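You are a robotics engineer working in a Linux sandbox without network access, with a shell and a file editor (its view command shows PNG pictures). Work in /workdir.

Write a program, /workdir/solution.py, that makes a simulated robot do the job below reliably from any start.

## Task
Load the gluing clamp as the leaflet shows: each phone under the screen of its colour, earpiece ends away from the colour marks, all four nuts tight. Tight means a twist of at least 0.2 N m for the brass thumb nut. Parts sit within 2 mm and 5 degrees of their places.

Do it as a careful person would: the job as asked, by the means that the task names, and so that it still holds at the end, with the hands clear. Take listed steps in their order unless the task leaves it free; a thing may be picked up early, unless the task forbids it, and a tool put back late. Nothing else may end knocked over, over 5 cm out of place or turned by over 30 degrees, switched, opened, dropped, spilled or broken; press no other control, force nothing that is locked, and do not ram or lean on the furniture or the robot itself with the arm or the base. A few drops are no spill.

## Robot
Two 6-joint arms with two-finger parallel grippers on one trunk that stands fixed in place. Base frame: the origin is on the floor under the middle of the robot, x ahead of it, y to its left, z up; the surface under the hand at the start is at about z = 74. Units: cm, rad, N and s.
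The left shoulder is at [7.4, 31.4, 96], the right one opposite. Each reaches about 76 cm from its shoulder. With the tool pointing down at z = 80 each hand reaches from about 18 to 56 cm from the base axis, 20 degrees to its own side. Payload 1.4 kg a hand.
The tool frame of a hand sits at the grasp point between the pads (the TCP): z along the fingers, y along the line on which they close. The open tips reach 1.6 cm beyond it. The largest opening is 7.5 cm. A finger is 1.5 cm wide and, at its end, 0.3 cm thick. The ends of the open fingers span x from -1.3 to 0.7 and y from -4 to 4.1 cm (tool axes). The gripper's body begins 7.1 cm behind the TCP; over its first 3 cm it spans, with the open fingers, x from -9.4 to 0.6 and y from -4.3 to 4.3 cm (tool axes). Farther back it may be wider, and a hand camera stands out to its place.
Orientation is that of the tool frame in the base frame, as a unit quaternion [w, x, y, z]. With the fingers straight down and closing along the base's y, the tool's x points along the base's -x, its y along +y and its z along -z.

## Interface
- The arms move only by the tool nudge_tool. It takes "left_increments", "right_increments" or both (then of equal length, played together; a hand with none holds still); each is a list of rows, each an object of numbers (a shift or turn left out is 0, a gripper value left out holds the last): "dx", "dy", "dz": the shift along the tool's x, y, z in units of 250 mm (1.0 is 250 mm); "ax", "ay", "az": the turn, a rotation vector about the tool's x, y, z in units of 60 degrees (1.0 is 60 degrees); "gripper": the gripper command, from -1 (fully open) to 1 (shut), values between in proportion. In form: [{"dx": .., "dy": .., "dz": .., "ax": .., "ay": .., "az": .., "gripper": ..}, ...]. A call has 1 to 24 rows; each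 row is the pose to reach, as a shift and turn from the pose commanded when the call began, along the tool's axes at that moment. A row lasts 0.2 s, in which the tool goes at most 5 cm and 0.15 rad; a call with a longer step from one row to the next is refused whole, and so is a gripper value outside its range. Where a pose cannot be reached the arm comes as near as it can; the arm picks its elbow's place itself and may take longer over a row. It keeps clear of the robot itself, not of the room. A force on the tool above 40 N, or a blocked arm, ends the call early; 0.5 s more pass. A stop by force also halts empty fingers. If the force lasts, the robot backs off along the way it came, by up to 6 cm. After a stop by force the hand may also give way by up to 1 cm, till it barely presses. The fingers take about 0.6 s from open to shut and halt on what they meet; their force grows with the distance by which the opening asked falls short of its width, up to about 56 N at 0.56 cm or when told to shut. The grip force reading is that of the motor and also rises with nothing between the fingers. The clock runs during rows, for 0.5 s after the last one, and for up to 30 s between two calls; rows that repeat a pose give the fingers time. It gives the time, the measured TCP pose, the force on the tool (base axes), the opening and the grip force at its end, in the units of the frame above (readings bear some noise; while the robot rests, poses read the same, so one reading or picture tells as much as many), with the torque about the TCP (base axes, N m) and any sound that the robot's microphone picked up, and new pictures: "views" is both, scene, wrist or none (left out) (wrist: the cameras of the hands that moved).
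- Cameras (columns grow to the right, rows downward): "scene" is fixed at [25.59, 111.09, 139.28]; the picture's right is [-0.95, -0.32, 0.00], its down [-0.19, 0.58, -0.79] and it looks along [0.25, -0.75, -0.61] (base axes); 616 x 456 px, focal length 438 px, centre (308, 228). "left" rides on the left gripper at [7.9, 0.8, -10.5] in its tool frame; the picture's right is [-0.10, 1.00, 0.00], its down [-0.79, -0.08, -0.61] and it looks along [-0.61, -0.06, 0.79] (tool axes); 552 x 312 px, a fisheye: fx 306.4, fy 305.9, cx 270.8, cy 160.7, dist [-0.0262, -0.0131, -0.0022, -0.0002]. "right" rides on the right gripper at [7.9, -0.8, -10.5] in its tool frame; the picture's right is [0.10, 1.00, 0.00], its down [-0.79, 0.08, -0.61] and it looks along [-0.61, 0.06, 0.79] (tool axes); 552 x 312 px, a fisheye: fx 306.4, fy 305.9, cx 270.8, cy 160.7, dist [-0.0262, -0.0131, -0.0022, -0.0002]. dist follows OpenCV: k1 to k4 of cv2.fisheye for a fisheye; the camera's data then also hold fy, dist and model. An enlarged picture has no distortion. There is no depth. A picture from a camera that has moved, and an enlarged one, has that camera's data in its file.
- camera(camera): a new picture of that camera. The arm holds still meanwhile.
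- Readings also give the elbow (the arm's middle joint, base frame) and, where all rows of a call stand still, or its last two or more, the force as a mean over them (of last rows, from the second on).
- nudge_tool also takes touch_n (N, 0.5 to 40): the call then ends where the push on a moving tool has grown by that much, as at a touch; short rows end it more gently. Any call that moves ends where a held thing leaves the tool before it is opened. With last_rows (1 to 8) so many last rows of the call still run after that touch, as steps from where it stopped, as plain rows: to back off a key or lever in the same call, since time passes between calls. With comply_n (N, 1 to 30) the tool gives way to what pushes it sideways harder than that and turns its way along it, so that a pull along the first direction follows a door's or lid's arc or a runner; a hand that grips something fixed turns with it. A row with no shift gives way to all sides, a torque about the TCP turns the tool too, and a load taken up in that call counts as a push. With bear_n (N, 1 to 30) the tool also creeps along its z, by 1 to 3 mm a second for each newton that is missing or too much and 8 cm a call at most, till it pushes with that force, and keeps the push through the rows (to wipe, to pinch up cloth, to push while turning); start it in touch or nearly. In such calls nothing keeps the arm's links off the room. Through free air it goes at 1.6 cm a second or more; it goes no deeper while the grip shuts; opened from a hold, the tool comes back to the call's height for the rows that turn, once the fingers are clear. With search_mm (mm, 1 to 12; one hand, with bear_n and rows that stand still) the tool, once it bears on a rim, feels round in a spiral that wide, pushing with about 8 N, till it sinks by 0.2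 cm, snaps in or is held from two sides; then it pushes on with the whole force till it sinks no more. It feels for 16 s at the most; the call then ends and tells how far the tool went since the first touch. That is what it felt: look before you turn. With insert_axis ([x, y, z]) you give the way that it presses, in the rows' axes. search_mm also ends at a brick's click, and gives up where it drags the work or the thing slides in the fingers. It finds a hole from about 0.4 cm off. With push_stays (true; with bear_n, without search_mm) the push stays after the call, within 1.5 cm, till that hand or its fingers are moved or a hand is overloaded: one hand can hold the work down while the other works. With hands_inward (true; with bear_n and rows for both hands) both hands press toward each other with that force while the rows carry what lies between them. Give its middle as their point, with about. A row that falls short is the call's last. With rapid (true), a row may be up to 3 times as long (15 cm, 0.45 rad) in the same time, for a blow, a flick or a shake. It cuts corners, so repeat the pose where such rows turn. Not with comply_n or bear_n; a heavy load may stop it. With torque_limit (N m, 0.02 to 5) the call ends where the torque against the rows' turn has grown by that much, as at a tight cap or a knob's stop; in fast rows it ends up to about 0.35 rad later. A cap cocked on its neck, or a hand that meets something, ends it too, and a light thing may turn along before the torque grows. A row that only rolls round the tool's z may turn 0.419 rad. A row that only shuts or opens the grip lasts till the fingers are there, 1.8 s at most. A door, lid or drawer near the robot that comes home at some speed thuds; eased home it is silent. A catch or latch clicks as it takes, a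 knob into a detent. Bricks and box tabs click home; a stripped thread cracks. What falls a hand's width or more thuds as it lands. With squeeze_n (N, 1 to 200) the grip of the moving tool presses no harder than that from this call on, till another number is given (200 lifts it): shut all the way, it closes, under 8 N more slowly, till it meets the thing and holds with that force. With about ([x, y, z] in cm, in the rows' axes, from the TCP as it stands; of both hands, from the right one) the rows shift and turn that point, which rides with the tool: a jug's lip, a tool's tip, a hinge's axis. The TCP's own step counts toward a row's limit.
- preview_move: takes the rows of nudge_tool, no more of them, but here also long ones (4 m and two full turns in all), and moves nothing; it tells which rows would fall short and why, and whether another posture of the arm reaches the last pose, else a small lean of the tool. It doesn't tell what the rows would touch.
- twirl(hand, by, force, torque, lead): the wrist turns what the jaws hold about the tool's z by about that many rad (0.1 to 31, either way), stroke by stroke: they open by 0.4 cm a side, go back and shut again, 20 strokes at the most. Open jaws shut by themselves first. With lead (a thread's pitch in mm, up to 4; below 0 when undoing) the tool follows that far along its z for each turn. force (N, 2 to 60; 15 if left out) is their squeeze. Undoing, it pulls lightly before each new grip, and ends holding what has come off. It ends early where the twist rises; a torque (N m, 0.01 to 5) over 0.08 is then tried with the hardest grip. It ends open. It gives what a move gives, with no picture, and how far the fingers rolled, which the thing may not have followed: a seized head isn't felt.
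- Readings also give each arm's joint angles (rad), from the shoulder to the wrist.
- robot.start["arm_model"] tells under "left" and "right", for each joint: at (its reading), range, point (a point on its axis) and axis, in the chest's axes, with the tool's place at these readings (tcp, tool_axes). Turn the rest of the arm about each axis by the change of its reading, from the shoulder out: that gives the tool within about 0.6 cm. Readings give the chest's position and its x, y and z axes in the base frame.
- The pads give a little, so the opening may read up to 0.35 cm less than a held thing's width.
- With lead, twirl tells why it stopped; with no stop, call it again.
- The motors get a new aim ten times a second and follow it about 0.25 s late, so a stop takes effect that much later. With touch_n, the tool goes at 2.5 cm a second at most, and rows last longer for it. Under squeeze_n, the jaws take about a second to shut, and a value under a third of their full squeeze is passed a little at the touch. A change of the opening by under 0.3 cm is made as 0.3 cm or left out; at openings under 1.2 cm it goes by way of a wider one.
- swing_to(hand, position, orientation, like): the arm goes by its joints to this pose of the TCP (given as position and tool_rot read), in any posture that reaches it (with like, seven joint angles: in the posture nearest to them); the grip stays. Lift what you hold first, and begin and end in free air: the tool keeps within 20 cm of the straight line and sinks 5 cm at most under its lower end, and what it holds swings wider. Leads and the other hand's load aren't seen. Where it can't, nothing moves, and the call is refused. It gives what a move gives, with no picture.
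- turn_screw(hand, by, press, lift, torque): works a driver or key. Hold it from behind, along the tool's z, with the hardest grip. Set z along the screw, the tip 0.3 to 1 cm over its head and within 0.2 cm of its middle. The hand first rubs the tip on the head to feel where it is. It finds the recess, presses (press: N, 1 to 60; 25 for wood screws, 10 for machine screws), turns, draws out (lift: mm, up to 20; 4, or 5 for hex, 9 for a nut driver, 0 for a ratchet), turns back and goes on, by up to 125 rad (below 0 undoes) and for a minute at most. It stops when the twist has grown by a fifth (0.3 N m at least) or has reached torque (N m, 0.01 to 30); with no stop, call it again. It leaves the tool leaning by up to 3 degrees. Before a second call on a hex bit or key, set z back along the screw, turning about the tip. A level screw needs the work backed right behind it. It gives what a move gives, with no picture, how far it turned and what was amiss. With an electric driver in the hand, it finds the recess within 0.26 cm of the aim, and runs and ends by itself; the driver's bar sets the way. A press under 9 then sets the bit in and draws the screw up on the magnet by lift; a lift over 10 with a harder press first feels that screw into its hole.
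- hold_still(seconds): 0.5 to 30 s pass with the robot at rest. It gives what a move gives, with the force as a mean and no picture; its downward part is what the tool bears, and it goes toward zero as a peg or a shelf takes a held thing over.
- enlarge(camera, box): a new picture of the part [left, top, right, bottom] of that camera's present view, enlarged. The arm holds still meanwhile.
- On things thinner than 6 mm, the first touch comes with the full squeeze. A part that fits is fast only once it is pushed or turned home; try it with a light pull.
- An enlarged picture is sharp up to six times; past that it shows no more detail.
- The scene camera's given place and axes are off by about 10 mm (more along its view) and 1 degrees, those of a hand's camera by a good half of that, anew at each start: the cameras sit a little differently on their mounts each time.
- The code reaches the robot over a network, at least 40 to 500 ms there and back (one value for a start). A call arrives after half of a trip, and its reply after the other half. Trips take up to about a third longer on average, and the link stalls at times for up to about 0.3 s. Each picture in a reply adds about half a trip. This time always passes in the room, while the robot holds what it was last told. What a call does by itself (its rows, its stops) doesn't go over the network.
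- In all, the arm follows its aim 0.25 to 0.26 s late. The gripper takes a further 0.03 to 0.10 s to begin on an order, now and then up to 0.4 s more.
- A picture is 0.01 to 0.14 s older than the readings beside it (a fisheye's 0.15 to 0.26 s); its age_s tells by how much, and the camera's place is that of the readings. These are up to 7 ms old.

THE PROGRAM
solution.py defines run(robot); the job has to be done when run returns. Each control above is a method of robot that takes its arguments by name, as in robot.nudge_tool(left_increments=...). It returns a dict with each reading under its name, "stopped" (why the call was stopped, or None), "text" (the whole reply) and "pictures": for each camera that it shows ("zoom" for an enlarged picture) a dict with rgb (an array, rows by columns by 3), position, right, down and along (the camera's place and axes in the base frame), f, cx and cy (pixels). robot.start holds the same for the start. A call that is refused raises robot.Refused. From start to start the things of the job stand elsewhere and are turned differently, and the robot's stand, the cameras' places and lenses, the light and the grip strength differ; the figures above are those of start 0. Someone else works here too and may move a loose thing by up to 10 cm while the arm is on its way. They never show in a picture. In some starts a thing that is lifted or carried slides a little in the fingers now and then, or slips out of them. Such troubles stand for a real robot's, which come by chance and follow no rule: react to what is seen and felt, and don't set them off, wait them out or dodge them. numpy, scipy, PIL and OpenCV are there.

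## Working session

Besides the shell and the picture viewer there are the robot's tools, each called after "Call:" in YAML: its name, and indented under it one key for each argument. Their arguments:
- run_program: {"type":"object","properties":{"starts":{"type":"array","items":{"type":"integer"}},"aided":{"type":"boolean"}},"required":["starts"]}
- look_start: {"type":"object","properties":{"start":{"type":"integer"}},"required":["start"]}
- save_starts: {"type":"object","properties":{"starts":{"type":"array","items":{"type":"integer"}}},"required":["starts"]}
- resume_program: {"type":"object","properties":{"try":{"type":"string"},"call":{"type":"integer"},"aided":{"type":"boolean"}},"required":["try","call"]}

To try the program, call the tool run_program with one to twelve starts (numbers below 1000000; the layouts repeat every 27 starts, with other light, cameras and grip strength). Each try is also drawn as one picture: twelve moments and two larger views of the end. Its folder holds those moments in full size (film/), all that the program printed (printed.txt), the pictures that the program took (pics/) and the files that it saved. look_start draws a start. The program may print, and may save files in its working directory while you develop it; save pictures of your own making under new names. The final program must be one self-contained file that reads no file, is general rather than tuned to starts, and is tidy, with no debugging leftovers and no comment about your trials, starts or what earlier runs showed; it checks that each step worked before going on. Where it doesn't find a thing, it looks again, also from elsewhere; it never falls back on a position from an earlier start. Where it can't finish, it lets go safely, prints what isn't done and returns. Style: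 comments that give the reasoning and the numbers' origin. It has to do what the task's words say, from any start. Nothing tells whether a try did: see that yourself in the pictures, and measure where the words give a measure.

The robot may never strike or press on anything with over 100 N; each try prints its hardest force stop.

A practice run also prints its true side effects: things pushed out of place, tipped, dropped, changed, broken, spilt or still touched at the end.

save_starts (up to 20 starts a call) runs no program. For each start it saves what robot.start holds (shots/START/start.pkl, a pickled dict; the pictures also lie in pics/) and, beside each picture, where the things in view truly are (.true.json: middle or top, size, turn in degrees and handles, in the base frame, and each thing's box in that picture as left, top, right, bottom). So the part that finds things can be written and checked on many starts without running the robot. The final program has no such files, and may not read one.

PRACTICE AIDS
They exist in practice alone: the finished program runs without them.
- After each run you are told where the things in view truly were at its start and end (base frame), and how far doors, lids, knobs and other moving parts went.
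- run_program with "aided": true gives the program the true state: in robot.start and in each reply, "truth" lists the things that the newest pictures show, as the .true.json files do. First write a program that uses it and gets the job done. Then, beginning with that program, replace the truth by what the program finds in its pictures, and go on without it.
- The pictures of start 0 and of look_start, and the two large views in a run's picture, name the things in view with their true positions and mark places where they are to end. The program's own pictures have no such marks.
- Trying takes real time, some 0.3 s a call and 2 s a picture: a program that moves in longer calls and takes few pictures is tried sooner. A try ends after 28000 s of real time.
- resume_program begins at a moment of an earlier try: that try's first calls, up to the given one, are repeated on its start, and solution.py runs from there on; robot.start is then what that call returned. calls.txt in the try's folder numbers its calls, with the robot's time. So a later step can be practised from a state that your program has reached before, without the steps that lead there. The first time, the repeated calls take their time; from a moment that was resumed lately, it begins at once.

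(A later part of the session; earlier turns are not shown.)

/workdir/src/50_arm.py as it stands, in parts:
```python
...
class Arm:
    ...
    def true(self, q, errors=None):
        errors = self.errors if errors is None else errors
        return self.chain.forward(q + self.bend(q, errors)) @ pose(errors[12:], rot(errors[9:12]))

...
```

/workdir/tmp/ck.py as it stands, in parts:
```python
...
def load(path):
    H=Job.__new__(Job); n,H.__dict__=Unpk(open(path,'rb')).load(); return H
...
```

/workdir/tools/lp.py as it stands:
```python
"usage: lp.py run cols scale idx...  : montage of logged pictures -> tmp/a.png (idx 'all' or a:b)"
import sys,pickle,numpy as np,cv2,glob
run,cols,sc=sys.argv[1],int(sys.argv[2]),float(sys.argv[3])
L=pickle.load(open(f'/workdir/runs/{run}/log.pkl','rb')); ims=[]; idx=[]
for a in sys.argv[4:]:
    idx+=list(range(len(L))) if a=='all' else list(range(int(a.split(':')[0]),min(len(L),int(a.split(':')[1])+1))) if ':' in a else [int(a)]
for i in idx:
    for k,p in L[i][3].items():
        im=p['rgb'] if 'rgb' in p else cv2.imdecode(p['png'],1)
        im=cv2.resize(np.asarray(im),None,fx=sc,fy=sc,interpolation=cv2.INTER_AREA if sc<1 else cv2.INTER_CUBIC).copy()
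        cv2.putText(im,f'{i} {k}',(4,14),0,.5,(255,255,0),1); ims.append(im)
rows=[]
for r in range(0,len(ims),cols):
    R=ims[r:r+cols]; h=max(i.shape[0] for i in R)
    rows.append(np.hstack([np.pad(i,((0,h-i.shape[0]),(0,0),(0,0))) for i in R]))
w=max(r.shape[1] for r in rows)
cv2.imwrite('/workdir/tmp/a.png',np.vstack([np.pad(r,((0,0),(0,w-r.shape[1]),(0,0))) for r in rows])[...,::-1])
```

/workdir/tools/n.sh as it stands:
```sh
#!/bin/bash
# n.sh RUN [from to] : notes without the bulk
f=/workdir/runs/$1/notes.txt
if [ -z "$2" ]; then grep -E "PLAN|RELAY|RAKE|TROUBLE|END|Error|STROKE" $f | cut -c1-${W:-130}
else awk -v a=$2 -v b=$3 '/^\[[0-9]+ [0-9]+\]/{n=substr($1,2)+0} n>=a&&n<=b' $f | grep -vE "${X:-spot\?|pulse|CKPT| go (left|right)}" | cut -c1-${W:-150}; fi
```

```bash
cd /workdir && cat tools/ov.py | head -40; X="pulse|CKPT| go (left|right)|  bed" tools/n.sh 021_start1 245 300 | head -90; grep -n -A22 "stock" runs/021_start1/notes.txt | grep -E "nut|stock" | head -60
```

```text
"usage: ov.py run cols scale idx|a:b ... : logged pictures with the fitted models -> tmp/a.png"
exec(open('/workdir/dev/common.py').read())
run,cols,sc=sys.argv[1],int(sys.argv[2]),float(sys.argv[3]); d=f'/workdir/runs/{run}/'
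L=pickle.load(open(d+'log.pkl','rb')); S=pickle.load(open(d+'seen.pkl','rb')); ims=[]; idx=[]
SH={s.name:s for s in [BED,*COUNT]}
for a in sys.argv[4:]:
    idx+=list(range(int(a.split(':')[0]),min(len(L),int(a.split(':')[1])+1))) if ':' in a else [int(a)]
for i in idx:
    for k,p in L[i][3].items():
        p['rgb']=cv2.imdecode(p['png'],1); mine=[s for s in S if s[0]==i]; pic=Picture(p)
        if mine: pic.hand=[(b,inv(mine[0][4])) for b in finger_bodies(mine[0][5])]
        im=pic.rgb.copy()
        for s in mine:
            others=[(SH[o[1]].solids[0],o[2]) for o in mine if o[1]!=s[1] and o[1]!='bed']
            e=pic.edges(SH[s[1]],s[2],.004,others)
            if e is None: continue
            P,al,rays,g,w=e; uv=pic.pixel(apply(s[2],P)); q=pic.pixel(rays*10)
            for a,b,ww in zip(uv,q,w): cv2.circle(im,tuple(int(v) for v in (a-.5)*16),12,(0,255,0) if ww>0 and norm(a-b)<1.2 else (255,0,255),-1,cv2.LINE_AA,4)
        im=cv2.resize(im,None,fx=sc,fy=sc,interpolation=cv2.INTER_AREA if sc<1 else cv2.INTER_CUBIC)
        cv2.putText(im,f'{i} '+' '.join('%s %d'%(s[1].split()[-1],100*s[3]) for s in mine),(4,14),0,.5,(255,255,0),1); ims.append(im)
sheet(ims,cols)
[246 511]   spot? nut 0.74 0.91 0.90 74 [ 0.01 -0.02  0.01 -0.00  0.01  0.01]
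[246 511]   spot? nut 0.75 0.91 0.90 75 [ 0.01 -0.02  0.01 -0.00  0.01  0.01]
[246 511]   spot? nut 0.74 0.91 0.90 74 [ 0.01 -0.01  0.02 -0.00  0.01  0.01]
[246 511]   spot nut 0.75 0.91 0.90 75 [ 0.01 -0.02  0.01 -0.00  0.01 -0.00]
[246 511] CHECK nut [-0.02  0.01 -0.03 -0.15  0.44 -0.00]
[247 514] direct cost 0.00
[247 514] PLAN nut [23.40 21.27 75.25] to [-3.60 13.30  5.70] hold [-0.35 -0.20  0.70] 0.00 roll 0.00
[249 519]   spot? nut 0.86 1.00 0.97 95 [ 0.36 -0.17 -0.43  0.13 -0.42  0.00]
[249 519]   spot? nut 0.85 1.00 0.97 94 [ 0.41 -0.17 -0.52  0.11 -0.39  0.03]
[249 519]   spot? nut 0.85 1.00 0.97 93 [ 0.29 -0.18 -0.26  0.13 -0.43  0.01]
[249 519]   spot? nut 0.00 0.82 0.39 0 [ 5.10 -2.40 -0.30  0.24  0.01  0.00]
[249 519]   spot nut 0.86 1.00 0.97 95 [ 0.36 -0.17 -0.43  0.11 -0.40  0.08]
[249 519] direct cost inf
[249 519] RELAY left nut [23.76 21.10 74.82] to [34.78 22.81 75.38] 1.00 hold [ 0.28 -0.08  0.50] 23.00
[251 524]   spot? nut 0.72 1.00 1.00 79 [ 0.33 -0.19 -0.48  0.13 -0.05  0.08]
[251 524]   spot? nut 0.72 1.00 1.00 79 [ 0.34 -0.20 -0.51  0.13 -0.05  0.08]
[251 524]   spot? nut 0.78 1.00 1.00 86 [-0.14 -0.01  0.50  0.12  0.42  0.03]
[251 524]   spot? nut 0.51 0.06 1.00 36 [11.77 11.47 -0.30 -0.87  0.42 -0.22]
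[251 524]   spot? nut 0.36 0.36 1.00 40 [ 5.63 12.48 -0.23  0.51 -0.14  0.07]
[251 524]   spot nut 0.78 1.00 1.00 86 [-0.14 -0.01  0.50  0.12  0.42  0.03]
[251 524] direct cost 0.00
[251 524] PLAN nut [23.62 21.09 75.32] to [-3.60 13.30  5.70] hold [-0.40  0.00  0.70] 0.00 roll 0.00
[253 529]   spot? nut 0.78 1.00 1.00 86 [ 0.18  0.05 -0.40 -0.13 -0.47 -0.08]
[253 529]   spot? nut 0.78 1.00 1.00 86 [ 0.18  0.05 -0.40 -0.13 -0.47 -0.08]
[253 529]   spot? nut 0.78 1.00 1.00 86 [ 0.18  0.05 -0.40 -0.13 -0.47 -0.08]
[253 529]   spot? nut 0.40 0.16 1.00 44 [ 5.63 12.41 -0.32  0.65  0.14 -0.08]
[253 529]   spot? nut 0.00 1.00 0.29 0 [ 3.90  3.90  0.00 -0.00  0.00 -0.00]
[253 529]   spot nut 0.78 1.00 1.00 86 [ 0.18  0.05 -0.40 -0.16 -0.46  0.04]
[253 529] direct cost inf
[253 529] RELAY left nut [23.80 21.14 74.92] to [34.78 22.81 75.38] 16.00 hold [ 0.25 -0.15  0.50] 23.00
[255 534]   spot? nut 0.66 0.96 1.00 73 [ 0.05 -0.15  0.03  0.12  0.41 -0.10]
[255 534]   spot? nut 0.70 0.96 1.00 77 [ 0.00 -0.13  0.12  0.14  0.42 -0.10]
[255 534]   spot? nut 0.72 0.96 1.00 79 [-0.15 -0.07  0.41  0.13  0.46  0.06]
[255 534]   spot? nut 0.42 0.38 1.00 46 [ 5.51 12.32 -0.20  0.61 -0.14  0.04]
[255 534]   spot? nut 0.34 0.01 1.00 32 [ 9.73 11.62 -0.33 -0.57  0.52 -0.23]
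[255 534]   spot nut 0.72 0.96 1.00 79 [-0.15 -0.07  0.41  0.14  0.46  0.05]
[255 534] direct cost 0.00
[255 534] PLAN nut [23.65 21.07 75.33] to [-3.60 13.30  5.70] hold [-0.40  0.00  0.70] 0.00 roll 0.00
[257 539]   spot? nut 0.77 1.00 1.00 85 [-0.12 -0.01  0.10  0.00  0.00  0.00]
[257 539]   spot? nut 0.78 1.00 1.00 86 [-0.12 -0.01  0.10  0.00  0.00  0.00]
[257 539]   spot? nut 0.77 1.00 1.00 85 [-0.12 -0.01  0.11  0.00  0.01  0.00]
[257 539]   spot? nut 0.32 0.35 1.00 32 [ 4.93 11.82 -0.23 -0.36 -0.51 -0.11]
[257 539]   spot nut 0.78 1.00 1.00 86 [-0.12 -0.01  0.10  0.00  0.00  0.00]
[258 543] hop [-0.00  0.07  0.21 -0.35  0.07 -0.02] [-0.02  0.03 -0.09] [ 0.07 -0.43 -0.36  0.05 -0.04  0.03] [0.33 1.50 0.95 0.75 0.71 0.76]
[260 544]   spot? nut 0.64 1.00 1.00 70 [ 0.02 -0.04 -0.00 -0.00  0.00 -0.02]
[260 544]   spot? nut 0.65 1.00 1.00 71 [ 0.02 -0.04 -0.00 -0.00  0.00 -0.02]
[260 544]   spot? nut 0.64 1.00 1.00 70 [ 0.02 -0.04  0.00 -0.00  0.00 -0.02]
[260 544]   spot nut 0.65 1.00 1.00 71 [ 0.02 -0.04 -0.00 -0.00  0.00  0.00]
[261 547] lower 2.55 8.90 [-2.49  1.04 -2.43  0.06  0.13 -0.00] [-1.2, 1.5, 0.9]
[262 547]   spot? nut 0.00 -0.10 0.91 0 [-0.01  0.00 -0.30 -0.00 -0.00 -0.14]
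[262 547]   spot? nut 0.02 -0.12 0.90 2 [-0.14 -0.36 -0.31 -0.00 -0.00 -0.14]
[262 547] TROUBLE the nut does not lie between the fingers as planned
[264 552] direct cost 0.00
[264 552] PLAN nut [23.55 21.02 75.43] to [-3.60 13.30  5.70] hold [0.00 0.40 0.70] 0.00 roll 0.00
[267 559]   spot? nut 0.95 1.00 0.99 105 [ 0.18 -0.02  0.01 -0.02  0.01 -0.14]
[267 559]   spot? nut 0.90 1.00 1.00 99 [ 0.17  0.00  0.08 -0.00 -0.00  0.01]
[267 559]   spot? nut 0.90 1.00 1.00 99 [ 0.17  0.00  0.08 -0.01 -0.00  0.01]
[267 559]   spot? nut 0.51 0.67 0.57 29 [-4.43 -3.08 -0.26 -0.55 -0.07 -0.15]
[267 559]   spot nut 0.95 1.00 0.99 105 [ 0.18 -0.02  0.01 -0.02  0.01 -0.00]
[268 563] hop [ 0.21  0.12 -0.39  0.50  0.10  0.26] [ 0.00 -0.08  0.08] [-0.04 -0.34 -0.11 -0.23 -0.09 -0.10] [0.36 1.43 0.98 0.78 0.72 0.79]
[270 565]   spot? nut 0.84 1.00 0.98 92 [ 0.03  0.05  0.02  0.01 -0.02 -0.14]
[270 565]   spot? nut 0.84 1.00 0.98 92 [ 0.03  0.05  0.02  0.01 -0.02 -0.14]
[270 565]   spot? nut 0.84 1.00 0.98 92 [ 0.04  0.05  0.02  0.01 -0.02 -0.14]
[270 565]   spot nut 0.84 1.00 0.98 92 [ 0.03  0.05  0.02  0.01 -0.02  0.00]
[271 569] hop [-0.06  0.11  0.01  0.02 -0.10 -0.03] [-0.04  0.03 -0.05] [-0.01 -0.40 -0.11 -0.24 -0.04 -0.08] [0.35 1.41 0.97 0.78 0.71 0.79]
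[273 572] lower 2.25 7.97 [-1.71  1.39 -2.00  0.08  0.09  0.00] [0.2, -0.2, 0.9]
[274 572]   spot? nut 0.77 1.00 0.88 85 [-0.02  0.06 -0.01  0.00  0.01 -0.15]
[274 572]   spot? nut 0.76 1.00 0.88 84 [-0.02  0.05 -0.02 -0.00  0.02 -0.15]
[274 572]   spot? nut 0.77 1.00 0.88 85 [-0.02  0.06 -0.01  0.00  0.01 -0.15]
[274 572]   spot nut 0.77 1.00 0.88 85 [-0.02  0.06 -0.01  0.00  0.01 -0.00]
[274 572] before grip 180.00 [-0.04  0.10  0.21  0.01 -0.01 -0.00]
[276 576] gripped 2.36 19.40 [-0.04  0.10  0.20  0.01 -0.01 -0.00]
[278 578]   held 0.86 1.00 57 [ 0.02  0.01 -0.03 -0.00 -0.01  0.00] [0.01 0.05 0.07]
[278 578] carry at 84.17
[280 584]   held 0.91 0.95 60 [ 0.00  0.00 -0.01  0.00 -0.00  0.00] [0.04 0.02 0.07]
[280 584] miss [ 0.21 -0.14  2.29 -0.16 -1.16 -0.42]
[281 587] hop [ 0.03 -0.30  0.53 -0.74  0.11 -0.04] [ 0.08  0.00 -0.04] [-0.03 -0.16 -0.37  0.19 -0.09 -0.06] [0.36 1.43 0.91 0.70 0.72 0.78]
[283 589]   held 0.92 1.00 61 [ 0.00 -0.00 -0.01 -0.00 -0.00  0.00] [0.04 0.01 0.07]
[283 589] miss [ 0.33  0.02  0.98 -0.20 -1.87  0.14]
[285 591]   held 0.94 1.00 62 [-0.00  0.00  0.00 -0.00  0.00  0.00] [0.05 0.01 0.07]
[285 591] miss [ 0.34  0.01  0.99 -0.37 -1.78  0.22]
[287 593]   held 0.93 1.00 62 [-0.00  0.00  0.00 -0.00 -0.00  0.00] [0.04 0.01 0.07]
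[287 593] miss [ 0.35 -0.04  1.00 -0.69 -1.88  0.27]
[288 595] lower 1.80 4.37 [-0.43  0.06 -1.73  0.01  0.04 -0.00] [-1.9, 0.2, 1.8]
[289 595]   held 0.96 1.00 64 [-0.02  0.00  0.03 -0.00 -0.01  0.00] [0.04 0.01 0.07]
[289 595] miss [-0.06  0.00 -0.71 -0.55 -0.05  0.30]
[292 598]   spot? nut 0.84 1.00 0.90 92 [-0.07 -0.00  0.12 -0.01  0.01 -1.49]
[292 598]   spot? nut 0.84 1.00 0.90 92 [-0.07 -0.00  0.12 -0.01  0.01 -1.49]
[292 598]   spot? nut 0.84 1.00 0.90 92 [-0.07 -0.00  0.11 -0.01  0.01 -1.49]
[292 598]   spot nut 0.84 1.00 0.90 92 [-0.07 -0.00  0.11  0.01  0.01 -0.00]
29:[45 121] stock 
34-  nut [25.86 -0.46 75.73] 0 t0 n6 v1.22 
42-  nut [23.40 21.27 75.25] -0 t14 n2 v0.40 
43-  nut [24.90 28.00 75.70] -0 t0 n2 v0.39 
55:[62 183] stock 
64-  nut [25.86 -0.46 75.73] 0 t0 n6 v1.22 
69-  nut [23.40 21.27 75.25] -0 t14 n4 v0.84 
71-  nut [24.90 28.00 75.70] -0 t0 n3 v0.64 
82:[80 233] stock 
91-  nut [25.86 -0.46 75.73] 0 t0 n6 v1.22 
93-  nut [23.40 21.27 75.25] -0 t14 n5 v1.08 
98-  nut [24.90 28.00 75.70] -0 t0 n3 v0.64 
515:[295 605] stock
517:[297 608] stock
519:[299 612] stock
521:[301 616] stock 
522-  nut [52.46 26.39 80.74] -0 t1 n1 v0.12 -
524:[304 625] stock 
525-  nut [52.46 26.39 80.74] -0 t1 n1 v0.12 -
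527:[306 629] stock 
528-  nut [52.46 26.39 80.74] -0 t1 n1 v0.12 -
530:[308 635] stock 
531-  nut [52.10 26.45 81.26] 0 t1 n2 v0.30 - 
532-  nut [51.01 -0.19 81.25] -0 t0 n1 v0.16 -
534:[310 641] stock 
535-  nut [51.01 -0.19 81.25] -0 t0 n2 v0.35 - 
536-  nut [52.10 26.45 81.26] 0 t1 n2 v0.30 - 
537-  nut [56.23 -1.37 75.84] 9 t36 n1 v0.06 -
540:[314 654] stock 
541-  nut [51.01 -0.19 81.25] -0 t0 n2 v0.35 - 
542-  nut [52.10 26.45 81.26] 0 t1 n2 v0.30 - 
543-  nut [56.23 -1.37 75.84] 9 t36 n1 v0.06 -
545:[317 663] stock 
546-  nut [51.01 -0.19 81.25] -0 t0 n2 v0.35 - 
547-  nut [52.10 26.45 81.26] 0 t1 n2 v0.30 - 
548-  nut [56.23 -1.37 75.84] 9 t36 n1 v0.06 -
550:[319 666] stock 
551-  nut [51.01 -0.19 81.25] -0 t0 n2 v0.35 - 
552-  nut [52.10 26.45 81.26] 0 t1 n2 v0.30 - 
553-  nut [56.23 -1.37 75.84] 9 t36 n1 v0.06 -
555:[321 669] stock 
556-  nut [51.01 -0.19 81.25] -0 t0 n2 v0.35 - 
557-  nut [52.10 26.45 81.26] 0 t1 n2 v0.30 - 
558-  nut [56.23 -1.37 75.84] 9 t36 n1 v0.06 -
560:[323 674] stock 
561-  nut [51.01 -0.19 81.25] -0 t0 n2 v0.35 - 
562-  nut [52.10 26.45 81.26] 0 t1 n2 v0.30 - 
563-  nut [56.23 -1.37 75.84] 9 t36 n1 v0.06 -
565:[326 681] stock 
566-  nut [51.01 -0.19 81.25] -0 t0 n2 v0.35 - 
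567-  nut [52.10 26.45 81.26] 0 t1 n2 v0.30 - 
568-  nut [56.23 -1.37 75.84] 9 t36 n1 v0.06 -
570:[328 685] stock 
571-  nut [51.01 -0.19 81.25] -0 t0 n2 v0.35 - 
572-  nut [52.10 26.45 81.26] 0 t1 n2 v0.30 - 
573-  nut [56.23 -1.37 75.84] 9 t36 n1 v0.06 -
575:[330 688] stock 
576-  nut [51.01 -0.19 81.25] -0 t0 n2 v0.35 - 
577-  nut [52.10 26.45 81.26] 0 t1 n2 v0.30 - 
578-  nut [56.23 -1.37 75.84] 9 t36 n1 v0.06 -
```

```bash
cd /workdir && python3 tools/ov.py 021_start1 3 0.8 249 251 257 260 262 267 && python3 - <<'E'
import json,glob
for s in range(14):
    for f in glob.glob(f'/workdir/shots/{s}/**/*scene*.true.json',recursive=True):
        d=json.load(open(f)); d=d if isinstance(d,list) else d.get('things',d)
        print(s,[(t['name'][:12],[round(x,1) for x in (t.get('middle') or t.get('top'))]) for t in d if any(k in t['name'] for k in('clamp','bed','nut'))]); break
E
```

```text
Traceback (most recent call last):
  File "<stdin>", line 5, in <module>
TypeError: 'NoneType' object is not iterable
```

View /workdir/tmp/a.png

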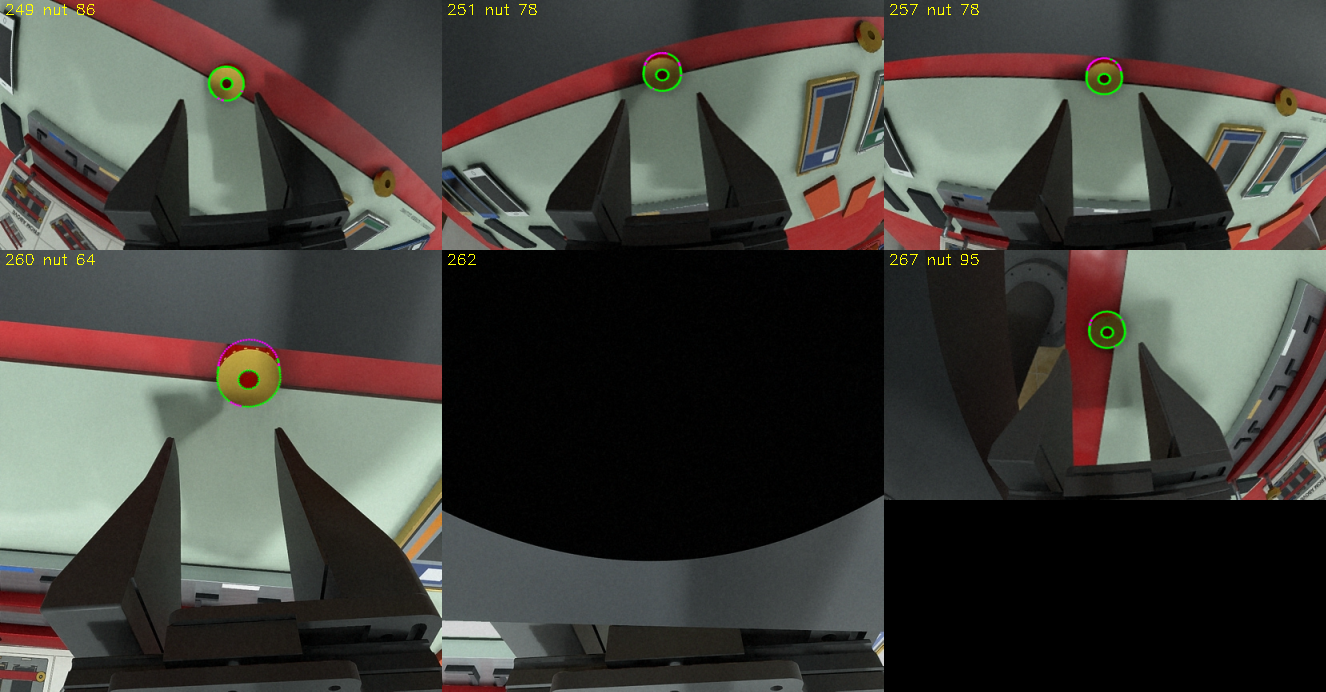

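```bash
cd /workdir && cat dev/common.py && python3 - <<'E'
import json,glob,pickle,numpy as np
np.set_printoptions(suppress=True,precision=2)
L=pickle.load(open('/workdir/runs/021_start1/log.pkl','rb'))
for i in (249,251,257,260,262,267,270,274):
    for k,p in L[i][3].items(): print(i,k,p['position'],p['along'])
for i in (258,261,485,486,487,489,490,491): print(i,L[i][0],L[i][2].get('left_position'),L[i][2].get('left_joint angles'),L[i][2].get('left_elbow'), [ (k,v) for k,v in L[i][2].items() if 'reach' in k])
for s in range(14):
    for f in glob.glob(f'/workdir/shots/{s}/**/*scene*.true.json',recursive=True):
        d=json.load(open(f)); 
        if s==0: print(str(d)[:600])
        d=d if isinstance(d,list) else d.get('things',d)
        print(s,[(t['name'][:12],[round(x,1) for x in next(v for k,v in t.items() if k in('middle','top','middle_cm','top_cm','position'))]) for t in d if any(k in t['name'] for k in('clamp','bed','nut')) and any(k in t for k in('middle','top','middle_cm','top_cm','position'))]); break
E
```

```text
import pickle,time,json,glob,sys
for f in sorted(glob.glob('/workdir/src/[1-9]*.py')): exec(compile(open(f).read(),f,'exec'))
np.set_printoptions(suppress=True,precision=3,linewidth=200)
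def q2T(p,q): return pose(p,Rotation.from_quat([*q[1:],q[0]]).as_matrix())
def camT(d): return pose(d['position'],Rotation.from_matrix(np.array([d['right'],d['down'],d['along']],float).T).as_matrix())
def overlay(pic,items,scale=2,others=()):
    im=cv2.resize(pic.rgb,None,fx=scale,fy=scale,interpolation=cv2.INTER_CUBIC)
    for shape,T,*lab in items:
        e=pic.edges(shape,T,.004,others)
        if e is None: continue
        P,al,rays,g,w=e; uv=pic.pixel(apply(T,P)); q=pic.pixel(pic.T[:3,3]+rays*10)
        for a,b,ww in zip(uv,q,w):
            cv2.circle(im,tuple(int(v) for v in (a*scale-.5)*16),12,(0,255,0) if ww>0 and norm(a-b)<1.2 else (255,0,255),-1,cv2.LINE_AA,4)
        if lab: cv2.putText(im,lab[0],tuple(int(v) for v in pic.pixel(T[:3,3])*scale-[25,0]),0,.45,(255,255,0),1,cv2.LINE_AA)
    return im
def sheet(ims,cols,out='/workdir/tmp/a.png'):
    rows=[]
    for r in range(0,len(ims),cols):
        R=ims[r:r+cols]; h=max(i.shape[0] for i in R); rows.append(np.hstack([np.pad(i,((0,h-i.shape[0]),(0,0),(0,0))) for i in R]))
    w=max(r.shape[1] for r in rows); cv2.imwrite(out,np.vstack([np.pad(r,((0,0),(0,w-r.shape[1]),(0,0))) for r in rows])[...,::-1])
249 left [15.33 21.42 91.9 ] [ 0.5   0.09 -0.86]
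251 left [15.23 24.8  90.71] [ 0.56 -0.18 -0.81]
257 left [14.68 21.46 91.77] [ 0.56  0.07 -0.83]
260 zoom [15.68 21.2  88.64] [ 0.65  0.04 -0.76]
262 zoom [14.61 21.57 87.47] [ 0.54  0.08 -0.84]
267 left [21.93 30.7  91.36] [-0.   -0.58 -0.82]
270 zoom [23.2  30.04 88.69] [ 0.08 -0.65 -0.76]
274 zoom [22.09 30.78 87.18] [ 0.01 -0.58 -0.81]
258 nudge_tool [24.36, 21.52, 78.56] [0.318, 0.159, 0.0, 2.524, 0.396, 1.564, 0.515] [11.91, 28.13, 122.11] []
261 nudge_tool [21.54, 22.56, 76.37] [0.319, 0.297, 0.0, 2.52, 0.419, 1.571, 0.515] [15.2, 26.9, 121.2] []
485 nudge_tool [21.33, 38.14, 85.37] [-0.599, -0.103, 0.0, 2.449, 0.773, 1.522, 0.251] [5.4, 29.58, 122.29] [('left hand out of reach, approached as far as the arm can', "row 4 (row 4: the arm would meet the robot's body; short by 0.2 cm and 0.14 rad)")]
486 swing_to [21.37, 38.15, 85.37] [-0.597, -0.103, 0.0, 2.449, 0.771, 1.522, 0.248] [5.4, 29.58, 122.29] []
487 nudge_tool [21.84, 38.48, 85.31] [-0.599, -0.119, 0.0, 2.459, 0.738, 1.51, 0.213] [5.1, 29.41, 122.2] [('left hand out of reach, approached as far as the arm can', "row 3 (row 3: the arm would meet the robot's body; short by 0.9 cm and 0.14 rad)")]
489 nudge_tool [22.32, 38.79, 85.65] [-0.599, -0.154, 0.0, 2.468, 0.714, 1.497, 0.159] [4.31, 28.9, 122.1] [('left hand out of reach, approached as far as the arm can', "row 3 (row 3: the arm would meet the robot's body; short by 0.1 cm and 0.14 rad)")]
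490 swing_to [22.33, 38.77, 85.67] [-0.597, -0.154, 0.0, 2.468, 0.716, 1.497, 0.157] [4.31, 28.9, 122.1] []
491 nudge_tool [22.61, 39.01, 85.47] [-0.597, -0.164, 0.0, 2.484, 0.681, 1.491, 0.126] [4.11, 28.7, 121.99] [('left hand out of reach, approached as far as the arm can', "row 2 (row 2: the arm would meet the robot's body; short by 0.4 cm and 0.035 rad)")]
{'time_s': 0.0, 'things': [{'name': 'gluing clamp bed', 'centre': [51.7, 30.0, 77.6], 'size': [29.0, 16.5, 6.4], 'yaw': -90.0, 'tilt': 0, 'foot_top_z': [74.4, 80.8], 'box': [252, 170, 353, 266]}, {'name': 'open white phone', 'centre': [35.2, 60.7, 74.8], 'size': [5.6, 11.6, 0.8], 'yaw': 94.0, 'tilt': 0, 'foot_top_z': [74.4, 75.2], 'box': [306, 314, 376, 353]}, {'name': 'white replacement screen', 'centre': [37.1, 9.0, 75.4], 'size': [5.2, 11.2, 0.3], 'yaw': -90.0, 'tilt': 0, 'foot_top_z': [75.3, 75.6], 'box': [360, 176, 386, 190]}, {'name': 'orange foam pad', 'centre': [53.3, 69.0, 74.8], 'siz
0 []
1 []
2 []
3 []
4 []
5 []
6 []
7 []
8 []
9 []
10 []
11 []
12 []
13 []
```

```bash
cd /workdir && python3 - <<'E'
import json,glob,pickle,numpy as np
for s in range(14):
    out={}
    for f in glob.glob(f'/workdir/shots/{s}/**/*.true.json',recursive=True):
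        for t in json.load(open(f))['things']: out[t['name']]=t
    print(s,[(n[:10],t['centre'],t['tilt']) for n,t in out.items() if any(k in n for k in('bed','nut'))])
E
ls runs/021_start1 runs/021_start1/film; cat runs/021_start1/printed.txt | tail -5; python3 tools/lp.py 021_start1 3 0.8 482 483 484 || true; X="pulse|CKPT|  bed|spot\?" tools/n.sh 021_start1 478 495
```

```text
0 [('gluing cla', [51.7, 30.0, 77.6], 0), ('brass thum', [28.2, 40.0, 75.1], 0)]
1 [('gluing cla', [46.7, 15.0, 77.6], 0), ('brass thum', [22.2, 21.6, 74.7], 0)]
2 [('gluing cla', [56.7, 20.0, 77.6], 0), ('brass thum', [35.2, 33.0, 75.1], 0)]
3 [('gluing cla', [51.7, 20.0, 77.6], 0), ('brass thum', [27.0, 28.5, 75.0], 47)]
4 [('gluing cla', [56.7, 20.0, 77.6], 0), ('brass thum', [32.0, 31.8, 74.7], 0)]
5 [('gluing cla', [46.7, 15.0, 77.6], 0), ('brass thum', [22.5, 35.0, 75.0], 24)]
6 [('gluing cla', [56.7, 15.0, 77.6], 0), ('brass thum', [32.1, 38.5, 74.9], 15)]
7 [('gluing cla', [51.7, 20.0, 77.6], 0), ('brass thum', [30.0, 33.6, 75.1], 0)]
8 [('gluing cla', [56.7, 25.0, 77.6], 0), ('brass thum', [34.3, 39.1, 75.1], 0)]
9 [('gluing cla', [51.7, 30.0, 77.6], 0), ('brass thum', [28.1, 12.6, 75.1], 0)]
10 [('gluing cla', [51.7, 25.0, 77.6], 0), ('brass thum', [29.4, 66.0, 75.1], 0)]
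11 [('gluing cla', [51.7, 30.0, 77.6], 0), ('brass thum', [27.1, 41.0, 74.7], 0)]
12 [('gluing cla', [61.7, 15.0, 77.6], 0), ('brass thum', [38.2, 28.2, 75.1], 0)]
13 [('gluing cla', [56.7, 25.0, 77.6], 0), ('brass thum', [35.6, 33.7, 75.1], 0)]
runs/021_start1:
calls.txt
ck_121.pkl
ck_173.pkl
ck_219.pkl
ck_247.pkl
ck_249.pkl
ck_251.pkl
ck_253.pkl
ck_255.pkl
ck_264.pkl
ck_293.pkl
ck_365.pkl
ck_436.pkl
ck_484.pkl
ck_487.pkl
ck_491.pkl
ck_80.pkl
film
film.png
log.pkl
notes.txt
pics
printed.txt
seen.pkl
solution.py

runs/021_start1/film:
00_0s.png
01_24s.png
02_77s.png
03_156s.png
04_215s.png
05_286s.png
06_355s.png
07_443s.png
08_553s.png
09_722s.png
10_893s.png
11_1047s.png
Trying again: a nut is not found
Trying again: the left arm stopped: ["row 3 (row 3: the arm would meet the robot's body; short by 0.9 cm and 0.14 rad)"]
Trying again: the left arm stopped: ["row 2 (row 2: the arm would meet the robot's body; short by 0.4 cm and 0.035 rad)"]
Trying again: the left arm stopped: ["row 2 (row 2: the arm would meet the robot's body; short by 0.7 cm and 0.052 rad)"]
CRASH Trouble('the left arm stopped: ["row 2 (row 2: the arm would meet the robot\'s body; short by 0.7 cm and 0.052 rad)"]')
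[478 1020] go right [0.67 0.15 1.79 1.19 1.59 0.02] miss [ 0.10 -0.02  0.22  0.17 -0.65  0.19] [-0.29 -0.08 -0.05]
[479 1022] go left [-0.71  0.18  1.88  1.22  1.59 -0.43] miss [ 0.10  0.28 -0.11 -0.19 -0.05  0.40] [ 0.14 -0.01 -0.10]
[480 1022] stock 
  nut [52.14 26.36 81.31] -1 t0 n6 v1.46 - 
  nut [44.91 26.84 81.39] -1 t1 n6 v1.33 - 
  nut [50.80 -0.20 81.41] -0 t1 n3 v0.52 - 
  nut [48.92 23.95 77.49] 1 t27 n1 v0.16 - 
  nut [55.55 28.42 76.28] -2 t40 n1 v0.11 - 
  nut [48.27 24.76 75.59] -1 t31 n1 v0.10 - 
  nut [57.44 23.59 77.14] 6 t35 n1 v0.08 - 
  nut [23.89 39.61 76.06] -2 t43 n1 v0.06 -
[481 1027] go left [0.06 0.78 1.21 1.23 1.56 0.41] miss [-0.00  0.02 -0.11  0.20  0.01 -0.11] [-0.03  0.02  0.04]
[482 1027] stock 
  nut [52.14 26.36 81.31] -1 t0 n7 v1.70 - 
  nut [44.91 26.84 81.39] -1 t1 n6 v1.33 - 
  nut [50.80 -0.20 81.41] -0 t1 n3 v0.52 - 
  nut [45.34 27.06 79.62] -0 t29 n1 v0.17 - 
  nut [48.92 23.95 77.49] 1 t27 n1 v0.16 - 
  nut [55.55 28.42 76.28] -2 t40 n1 v0.11 - 
  nut [48.27 24.76 75.59] -1 t31 n1 v0.10 - 
  nut [57.44 23.59 77.14] 6 t35 n1 v0.08 - 
  nut [23.89 39.61 76.06] -2 t43 n1 v0.06 -
[483 1032] go left [-0.60 -0.03  2.42  0.83  1.56  0.38] miss [ 0.09 -0.17  0.06 -0.31  0.40 -0.35] [ 0.04  0.15 -0.01]
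[484 1032] stock 
  nut [52.14 26.36 81.31] -1 t0 n7 v1.70 - 
  nut [44.91 26.84 81.39] -1 t1 n6 v1.33 - 
  nut [50.80 -0.20 81.41] -0 t1 n3 v0.52 - 
  nut [24.03 39.36 75.52] 6 t47 n2 v0.28 
  nut [45.34 27.06 79.62] -0 t29 n1 v0.17 - 
  nut [48.92 23.95 77.49] 1 t27 n1 v0.16 - 
  nut [55.55 28.42 76.28] -2 t40 n1 v0.11 - 
  nut [48.27 24.76 75.59] -1 t31 n1 v0.10 - 
  nut [57.44 23.59 77.14] 6 t35 n1 v0.08 -
[484 1032] direct cost inf
[484 1032] RELAY left nut [24.03 39.36 75.52] to [34.25 14.03 75.65] -29.45 hold [0.29 0.00 0.50] 23.00
[487 1037] TROUBLE the left arm stopped: ["row 3 (row 3: the arm would meet the robot's body; short by 0.9 cm and 0.14 rad)"]
[487 1037] direct cost inf
[487 1037] RELAY left nut [24.03 39.36 75.52] to [34.67 23.02 75.62] -53.76 hold [0.29 0.00 0.50] 23.00
[491 1042] TROUBLE the left arm stopped: ["row 2 (row 2: the arm would meet the robot's body; short by 0.4 cm and 0.035 rad)"]
[491 1042] direct cost inf
[491 1042] RELAY left nut [24.03 39.36 75.52] to [34.25 14.03 75.65] -29.45 hold [0.29 0.00 0.50] 23.00
[495 1047] TROUBLE the left arm stopped: ["row 2 (row 2: the arm would meet the robot's body; short by 0.7 cm and 0.052 rad)"]
Traceback (most recent call last):
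  File "solution.py", line 1999, in experiment
    try: J.load_bed()
         ~~~~~~~~~~^^
  File "solution.py", line 1926, in load_bed
    self.advance(free)
    ~~~~~~~~~~~~^^^^^^
  File "solution.py", line 1855, in advance
    raise Trouble(f'a {shapes[0].kind} is not found')
<run_path>.Trouble: a nut is not found

During handling of the above exception, another exception occurred:

Traceback (most recent call last):
  File "solution.py", line 859, in go
    self.follow(rows, **options)
    ~~~~~~~~~~~^^^^^^^^^^^^^^^^^
  File "solution.py", line 851, in follow
    self.play(aims + aims[-1:] * 2, **options)
    ~~~~~~~~~^^^^^^^^^^^^^^^^^^^^^^^^^^^^^^^^^
  File "solution.py", line 795, in play
    raise Trouble(f'the {self.side} arm stopped: {fault}')
<run_path>.Trouble: the left arm stopped: ["row 2 (row 2: the arm would meet the robot's body; short by 0.2 cm and 0.07 rad)"]

During handling of the above exception, another exception occurred:

Traceback (most recent call last):
  File "solution.py", line 1989, in run
    try: (globals().get('experiment') or real_run)(LOG)
         ~~~~~~~~~~~~~~~~~~~~~~~~~~~~~~~~~~~~~~~~~^^^^^
  File "solution.py", line 2004, in experiment
    del STEPS[0]; J.load_bed()
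                  ~~~~~~~~~~^^
  File "solution.py", line 1926, in load_bed
    self.advance(free)
    ~~~~~~~~~~~~^^^^^^
  File "solution.py", line 1849, in advance
    return self.move(thing, *way[1:])
           ~~~~~~~~~^^^^^^^^^^^^^^^^^
  File "solution.py", line 1817, in move
    if self.approach(arm, thing, hold):
       ~~~~~~~~~~~~~^^^^^^^^^^^^^^^^^^
  File "solution.py", line 1414, in approach
    self.travel(arm, arm.within_reach(lifted(planned @ hold @ shift(back, 0, -1.5), 3)), opening=span(thing.shape))
    ~~~~~~~~~~~^^^^^^^^^^^^^^^^^^^^^^^^^^^^^^^^^^^^^^^^^^^^^^^^^^^^^^^^^^^^^^^^^^^^^^^^^^^^^^^^^^^^^^^^^^^^^^^^^^^^
  File "solution.py", line 1025, in travel
    arm.go(*self.route(arm, goal), **options)
    ~~~~~~^^^^^^^^^^^^^^^^^^^^^^^^^^^^^^^^^^^
  File "solution.py", line 864, in go
    self.follow(self.rows_through(goals[-1:], speed), **options)
    ~~~~~~~~~~~^^^^^^^^^^^^^^^^^^^^^^^^^^^^^^^^^^^^^^^^^^^^^^^^^
  File "solution.py", line 851, in follow
    self.play(aims + aims[-1:] * 2, **options)
    ~~~~~~~~~^^^^^^^^^^^^^^^^^^^^^^^^^^^^^^^^^
  File "solution.py", line 795, in play
    raise Trouble(f'the {self.side} arm stopped: {fault}')
<run_path>.Trouble: the left arm stopped: ["row 2 (row 2: the arm would meet the robot's body; short by 0.7 cm and 0.052 rad)"]
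[495 1047] END real 1135 cpu 194
```

View /workdir/start0/pics/000_scene.png

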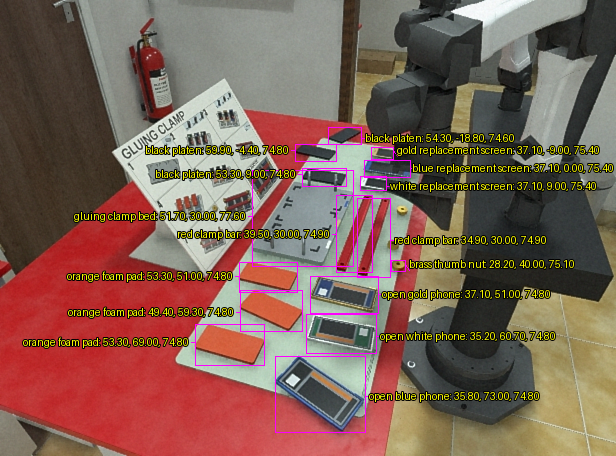

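```bash
cd /workdir && tools/n.sh 021_start6; X="pulse|CKPT|  bed|spot\?| go " W=135 tools/n.sh 021_start6 260 312; X="pulse|CKPT|  bed|spot\?| go " W=135 tools/n.sh 021_start6 374 390; python3 tools/ov.py 021_start6 4 0.6 263 266 268 272:279 383:386
```

```text
[68 181] PLAN bar [44.62 14.06 74.96] to [-3.60  0.00  1.22] hold [-1.43  0.00  0.82] 23.00 roll 0.00
[102 243] PLAN bar [39.94 14.20 75.02] to [3.60 0.00 1.22] hold [-1.12  0.00  0.68] 34.00 roll 7.49
[219 399] PLAN nut [35.14 17.85 75.60] to [ 3.60 13.30  5.70] hold [-0.87  0.00  0.62] 23.00 roll 0.00
[260 455] PLAN nut [34.83  7.92 75.20] to [  3.60 -13.30   5.70] hold [-0.76 -0.76  0.48] 34.00 roll 0.00
[268 474] TROUBLE the nut was not where it had been seen
[270 476] PLAN nut [34.82  8.16 75.80] to [  3.60 -13.30   5.70] hold [-1.04 -0.28  0.48] 34.00 roll 0.00
[280 491] TROUBLE the nut does not lie between the fingers as planned
[282 495] PLAN nut [34.73  8.14 75.84] to [  3.60 -13.30   5.70] hold [-0.76 -0.76  0.48] 34.00 roll 0.00
[291 510] TROUBLE the nut does not lie between the fingers as planned
[293 515] PLAN nut [34.67  8.07 75.83] to [  3.60 -13.30   5.70] hold [-1.08  0.00  0.48] 34.00 roll 0.00
[301 529] TROUBLE the nut does not lie between the fingers as planned
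[303 533] PLAN nut [34.89  8.17 75.79] to [  3.60 -13.30   5.70] hold [-0.54  0.93  0.48] 34.00 roll 0.00
[311 549] TROUBLE the nut does not lie between the fingers as planned
[313 553] PLAN nut [32.65 -5.75 75.66] to [  3.60 -13.30   5.70] hold [0.00 1.08 0.48] 34.00 roll 0.00
[345 600] PLAN nut [32.66 38.12 75.19] to [-3.60 13.30  5.70] hold [-0.28  0.49  0.70] 8.00 roll 0.00
[347 605] PLAN nut [34.90  8.16 75.85] to [-3.60 13.30  5.70] hold [0.40 0.40 0.70] 8.00 roll 0.00
[374 647] PLAN nut [32.84 37.91 75.06] to [ -3.60 -13.30   5.70] hold [-0.00 -0.87  0.62] 23.00 roll 0.00
[377 654] PLAN nut [32.42 38.06 75.54] to [ -3.60 -13.30   5.70] hold [-0.44  0.76  0.62] 23.00 roll 0.00
[386 672] TROUBLE the nut does not lie between the fingers as planned
[386 672] END real 806 cpu 145
[260 455] direct cost 0.86
[260 455] PLAN nut [34.83  7.92 75.20] to [  3.60 -13.30   5.70] hold [-0.76 -0.76  0.48] 34.00 roll 0.00
[266 471]   spot nut 0.96 1.00 1.00 106 [-0.01  0.22  0.09 -0.02  0.00 -0.00]
[268 474]   spot nut 0.96 1.00 1.00 106 [-0.00  0.02  0.17 -0.00  0.00 -0.00]
[268 474] TROUBLE the nut was not where it had been seen
[270 476] direct cost 0.86
[270 476] PLAN nut [34.82  8.16 75.80] to [  3.60 -13.30   5.70] hold [-1.04 -0.28  0.48] 34.00 roll 0.00
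[272 480]   spot nut 0.75 0.88 1.00 73 [ 0.01 -0.18 -0.05  0.01  0.00 -0.00]
[273 484] hop [ 0.12 -0.09 -0.21  0.04  0.26 -0.13] [ 0.11 -0.11  0.16] [ 0.06 -0.42 -0.24 -0.17  0.11  0.19] [0.38 1.59 0.82 0.60 0.67
[274 484]   spot nut 0.91 0.89 1.00 87 [-0.10  0.16  0.10  0.01 -0.00 -0.00]
[279 491] lower 2.29 5.51 [-0.89  0.92 -2.37  0.05  0.05 -0.00] [-0.7, -0.3, 0.5]
[280 491] TROUBLE the nut does not lie between the fingers as planned
[282 495] direct cost 0.88
[282 495] PLAN nut [34.73  8.14 75.84] to [  3.60 -13.30   5.70] hold [-0.76 -0.76  0.48] 34.00 roll 0.00
[284 499]   spot nut 0.70 0.88 1.00 67 [-0.06 -0.14 -0.11 -0.06  0.02 -0.00]
[285 503] hop [-0.12 -0.29  0.53 -0.44  0.06 -0.22] [-0.02  0.15 -0.00] [ 0.12 -0.21 -0.56  0.24  0.08  0.30] [0.37 1.64 0.74 0.55 0.68
[286 503]   spot nut 0.94 0.87 0.97 91 [ 0.01  0.08  0.10  0.05 -0.01 -0.00]
[287 506] hop [ 0.15  0.28 -0.52  0.45  0.05  0.45] [ 0.03 -0.15  0.01] [ 0.04 -0.36 -0.30  0.02  0.06  0.08] [0.39 1.61 0.81 0.61 0.69
[290 510] lower 2.23 5.38 [-0.87  0.91 -2.24  0.05  0.04 -0.00] [-1.2, 1.9, 1.0]
[291 510] TROUBLE the nut does not lie between the fingers as planned
[291 510] GIVE UP the nut does not lie between the fingers as planned
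[293 515] direct cost 0.86
[293 515] PLAN nut [34.67  8.07 75.83] to [  3.60 -13.30   5.70] hold [-1.08  0.00  0.48] 34.00 roll 0.00
[295 519]   spot nut 0.66 0.87 1.00 63 [ 0.31 -0.10 -0.13  0.00  0.01 -0.00]
[296 522] hop [ 0.02  0.24 -0.14  0.06  0.03  0.06] [-0.00 -0.01 -0.09] [ 0.03 -0.44 -0.30  0.04  0.04  0.05] [0.39 1.59 0.81 0.62 0.69
[297 522]   spot nut 0.90 0.86 1.00 86 [-0.09  0.20  0.08  0.01 -0.02  0.00]
[298 526] hop [-0.08 -0.54  0.36  0.32  0.03 -0.19] [-0.12  0.22  0.13] [ 0.07 -0.17 -0.48 -0.12  0.02  0.14] [0.38 1.66 0.76 0.66 0.69
[300 529] lower 2.47 5.86 [-1.07  0.96 -2.65  0.06  0.06 -0.00] [-1.0, 0.7, 1.0]
[301 529] TROUBLE the nut does not lie between the fingers as planned
[303 533] direct cost 0.86
[303 533] PLAN nut [34.89  8.17 75.79] to [  3.60 -13.30   5.70] hold [-0.54  0.93  0.48] 34.00 roll 0.00
[305 538]   spot nut 0.59 0.87 1.00 57 [ 0.11 -0.16  0.01  0.03  0.01  0.00]
[306 542] hop [ 0.03 -0.05  0.23 -0.06 -0.07 -0.06] [-0.12  0.04 -0.06] [ 0.06 -0.11 -0.49 -0.15  0.06  0.17] [0.38 1.62 0.76 0.72 0.69
[307 542]   spot nut 0.84 0.86 1.00 81 [-0.09  0.15  0.06 -0.03 -0.01  0.00]
[308 546] hop [-0.07  0.39 -0.32 -0.02 -0.13  0.06] [ 0.11 -0.06 -0.08] [ 0.09 -0.30 -0.33 -0.14  0.12  0.14] [0.37 1.57 0.80 0.72 0.67
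[310 549] lower 2.01 5.03 [-0.95  0.61 -2.00  0.03  0.05 -0.00] [-0.7, 0.8, 1.5]
[311 549] TROUBLE the nut does not lie between the fingers as planned
[374 647] direct cost 0.43
[374 647] PLAN nut [32.84 37.91 75.06] to [ -3.60 -13.30   5.70] hold [-0.00 -0.87  0.62] 23.00 roll 0.00
[377 654]   spot nut 0.96 1.00 0.95 103 [-0.43  0.16  0.49  0.43 -0.02  0.11]
[377 654] direct cost 0.37
[377 654] PLAN nut [32.42 38.06 75.54] to [ -3.60 -13.30   5.70] hold [-0.44  0.76  0.62] 23.00 roll 0.00
[380 663]   spot nut 0.80 0.93 1.00 85 [ 0.12  0.05  0.12 -0.04  0.03 -0.01]
[381 667] hop [ 0.07 -0.20  0.04  0.08  0.32  0.06] [-0.03  0.05  0.04] [-0.03 -0.33 -0.29 -0.12 -0.13  0.09] [0.40 1.50 0.83 0.74 0.73
[382 667]   spot nut 0.76 0.91 0.92 71 [-0.06  0.12  0.07  0.01 -0.01  0.00]
[385 672] lower 2.25 6.22 [-1.57 -0.76 -2.39 -0.04  0.08  0.00] [-1.5, -1.0, 1.4]
[386 672] TROUBLE the nut does not lie between the fingers as planned
Traceback (most recent call last):
  File "solution.py", line 1999, in experiment
    try: J.load_bed()
         ~~~~~~~~~~^^
  File "solution.py", line 1926, in load_bed
    self.advance(free)
    ~~~~~~~~~~~~^^^^^^
  File "solution.py", line 1851, in advance
    return self.place(*direct[1:])
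           ~~~~~~~~~~^^^^^^^^^^^^^
  File "solution.py", line 1813, in place
    self.put(self.left, thing, self.take(self.left, thing, hold), end, seat)
                               ~~~~~~~~~^^^^^^^^^^^^^^^^^^^^^^^^
  File "solution.py", line 1870, in take
    held = self.pick(arm, thing, hold)
  File "solution.py", line 1437, in pick
    height = look()
  File "solution.py", line 1429, in look
    raise Trouble(f'the {shape.name} does not lie between the fingers as planned')
<run_path>.Trouble: the nut does not lie between the fingers as planned

During handling of the above exception, another exception occurred:

Traceback (most recent call last):
  File "solution.py", line 1989, in run
    try: (globals().get('experiment') or real_run)(LOG)
         ~~~~~~~~~~~~~~~~~~~~~~~~~~~~~~~~~~~~~~~~~^^^^^
  File "solution.py", line 2004, in experiment
    del STEPS[0]; J.load_bed()
                  ~~~~~~~~~~^^
  File "solution.py", line 1926, in load_bed
    self.advance(free)
    ~~~~~~~~~~~~^^^^^^
  File "solution.py", line 1851, in advance
    return self.place(*direct[1:])
           ~~~~~~~~~~^^^^^^^^^^^^^
  File "solution.py", line 1813, in place
    self.put(self.left, thing, self.take(self.left, thing, hold), end, seat)
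                               ~~~~~~~~~^^^^^^^^^^^^^^^^^^^^^^^^
  File "solution.py", line 1870, in take
    held = self.pick(arm, thing, hold)
  File "solution.py", line 1437, in pick
    height = look()
  File "solution.py", line 1429, in look
    raise Trouble(f'the {shape.name} does not lie between the fingers as planned')
<run_path>.Trouble: the nut does not lie between the fingers as planned
[386 672] END real 806 cpu 145
```

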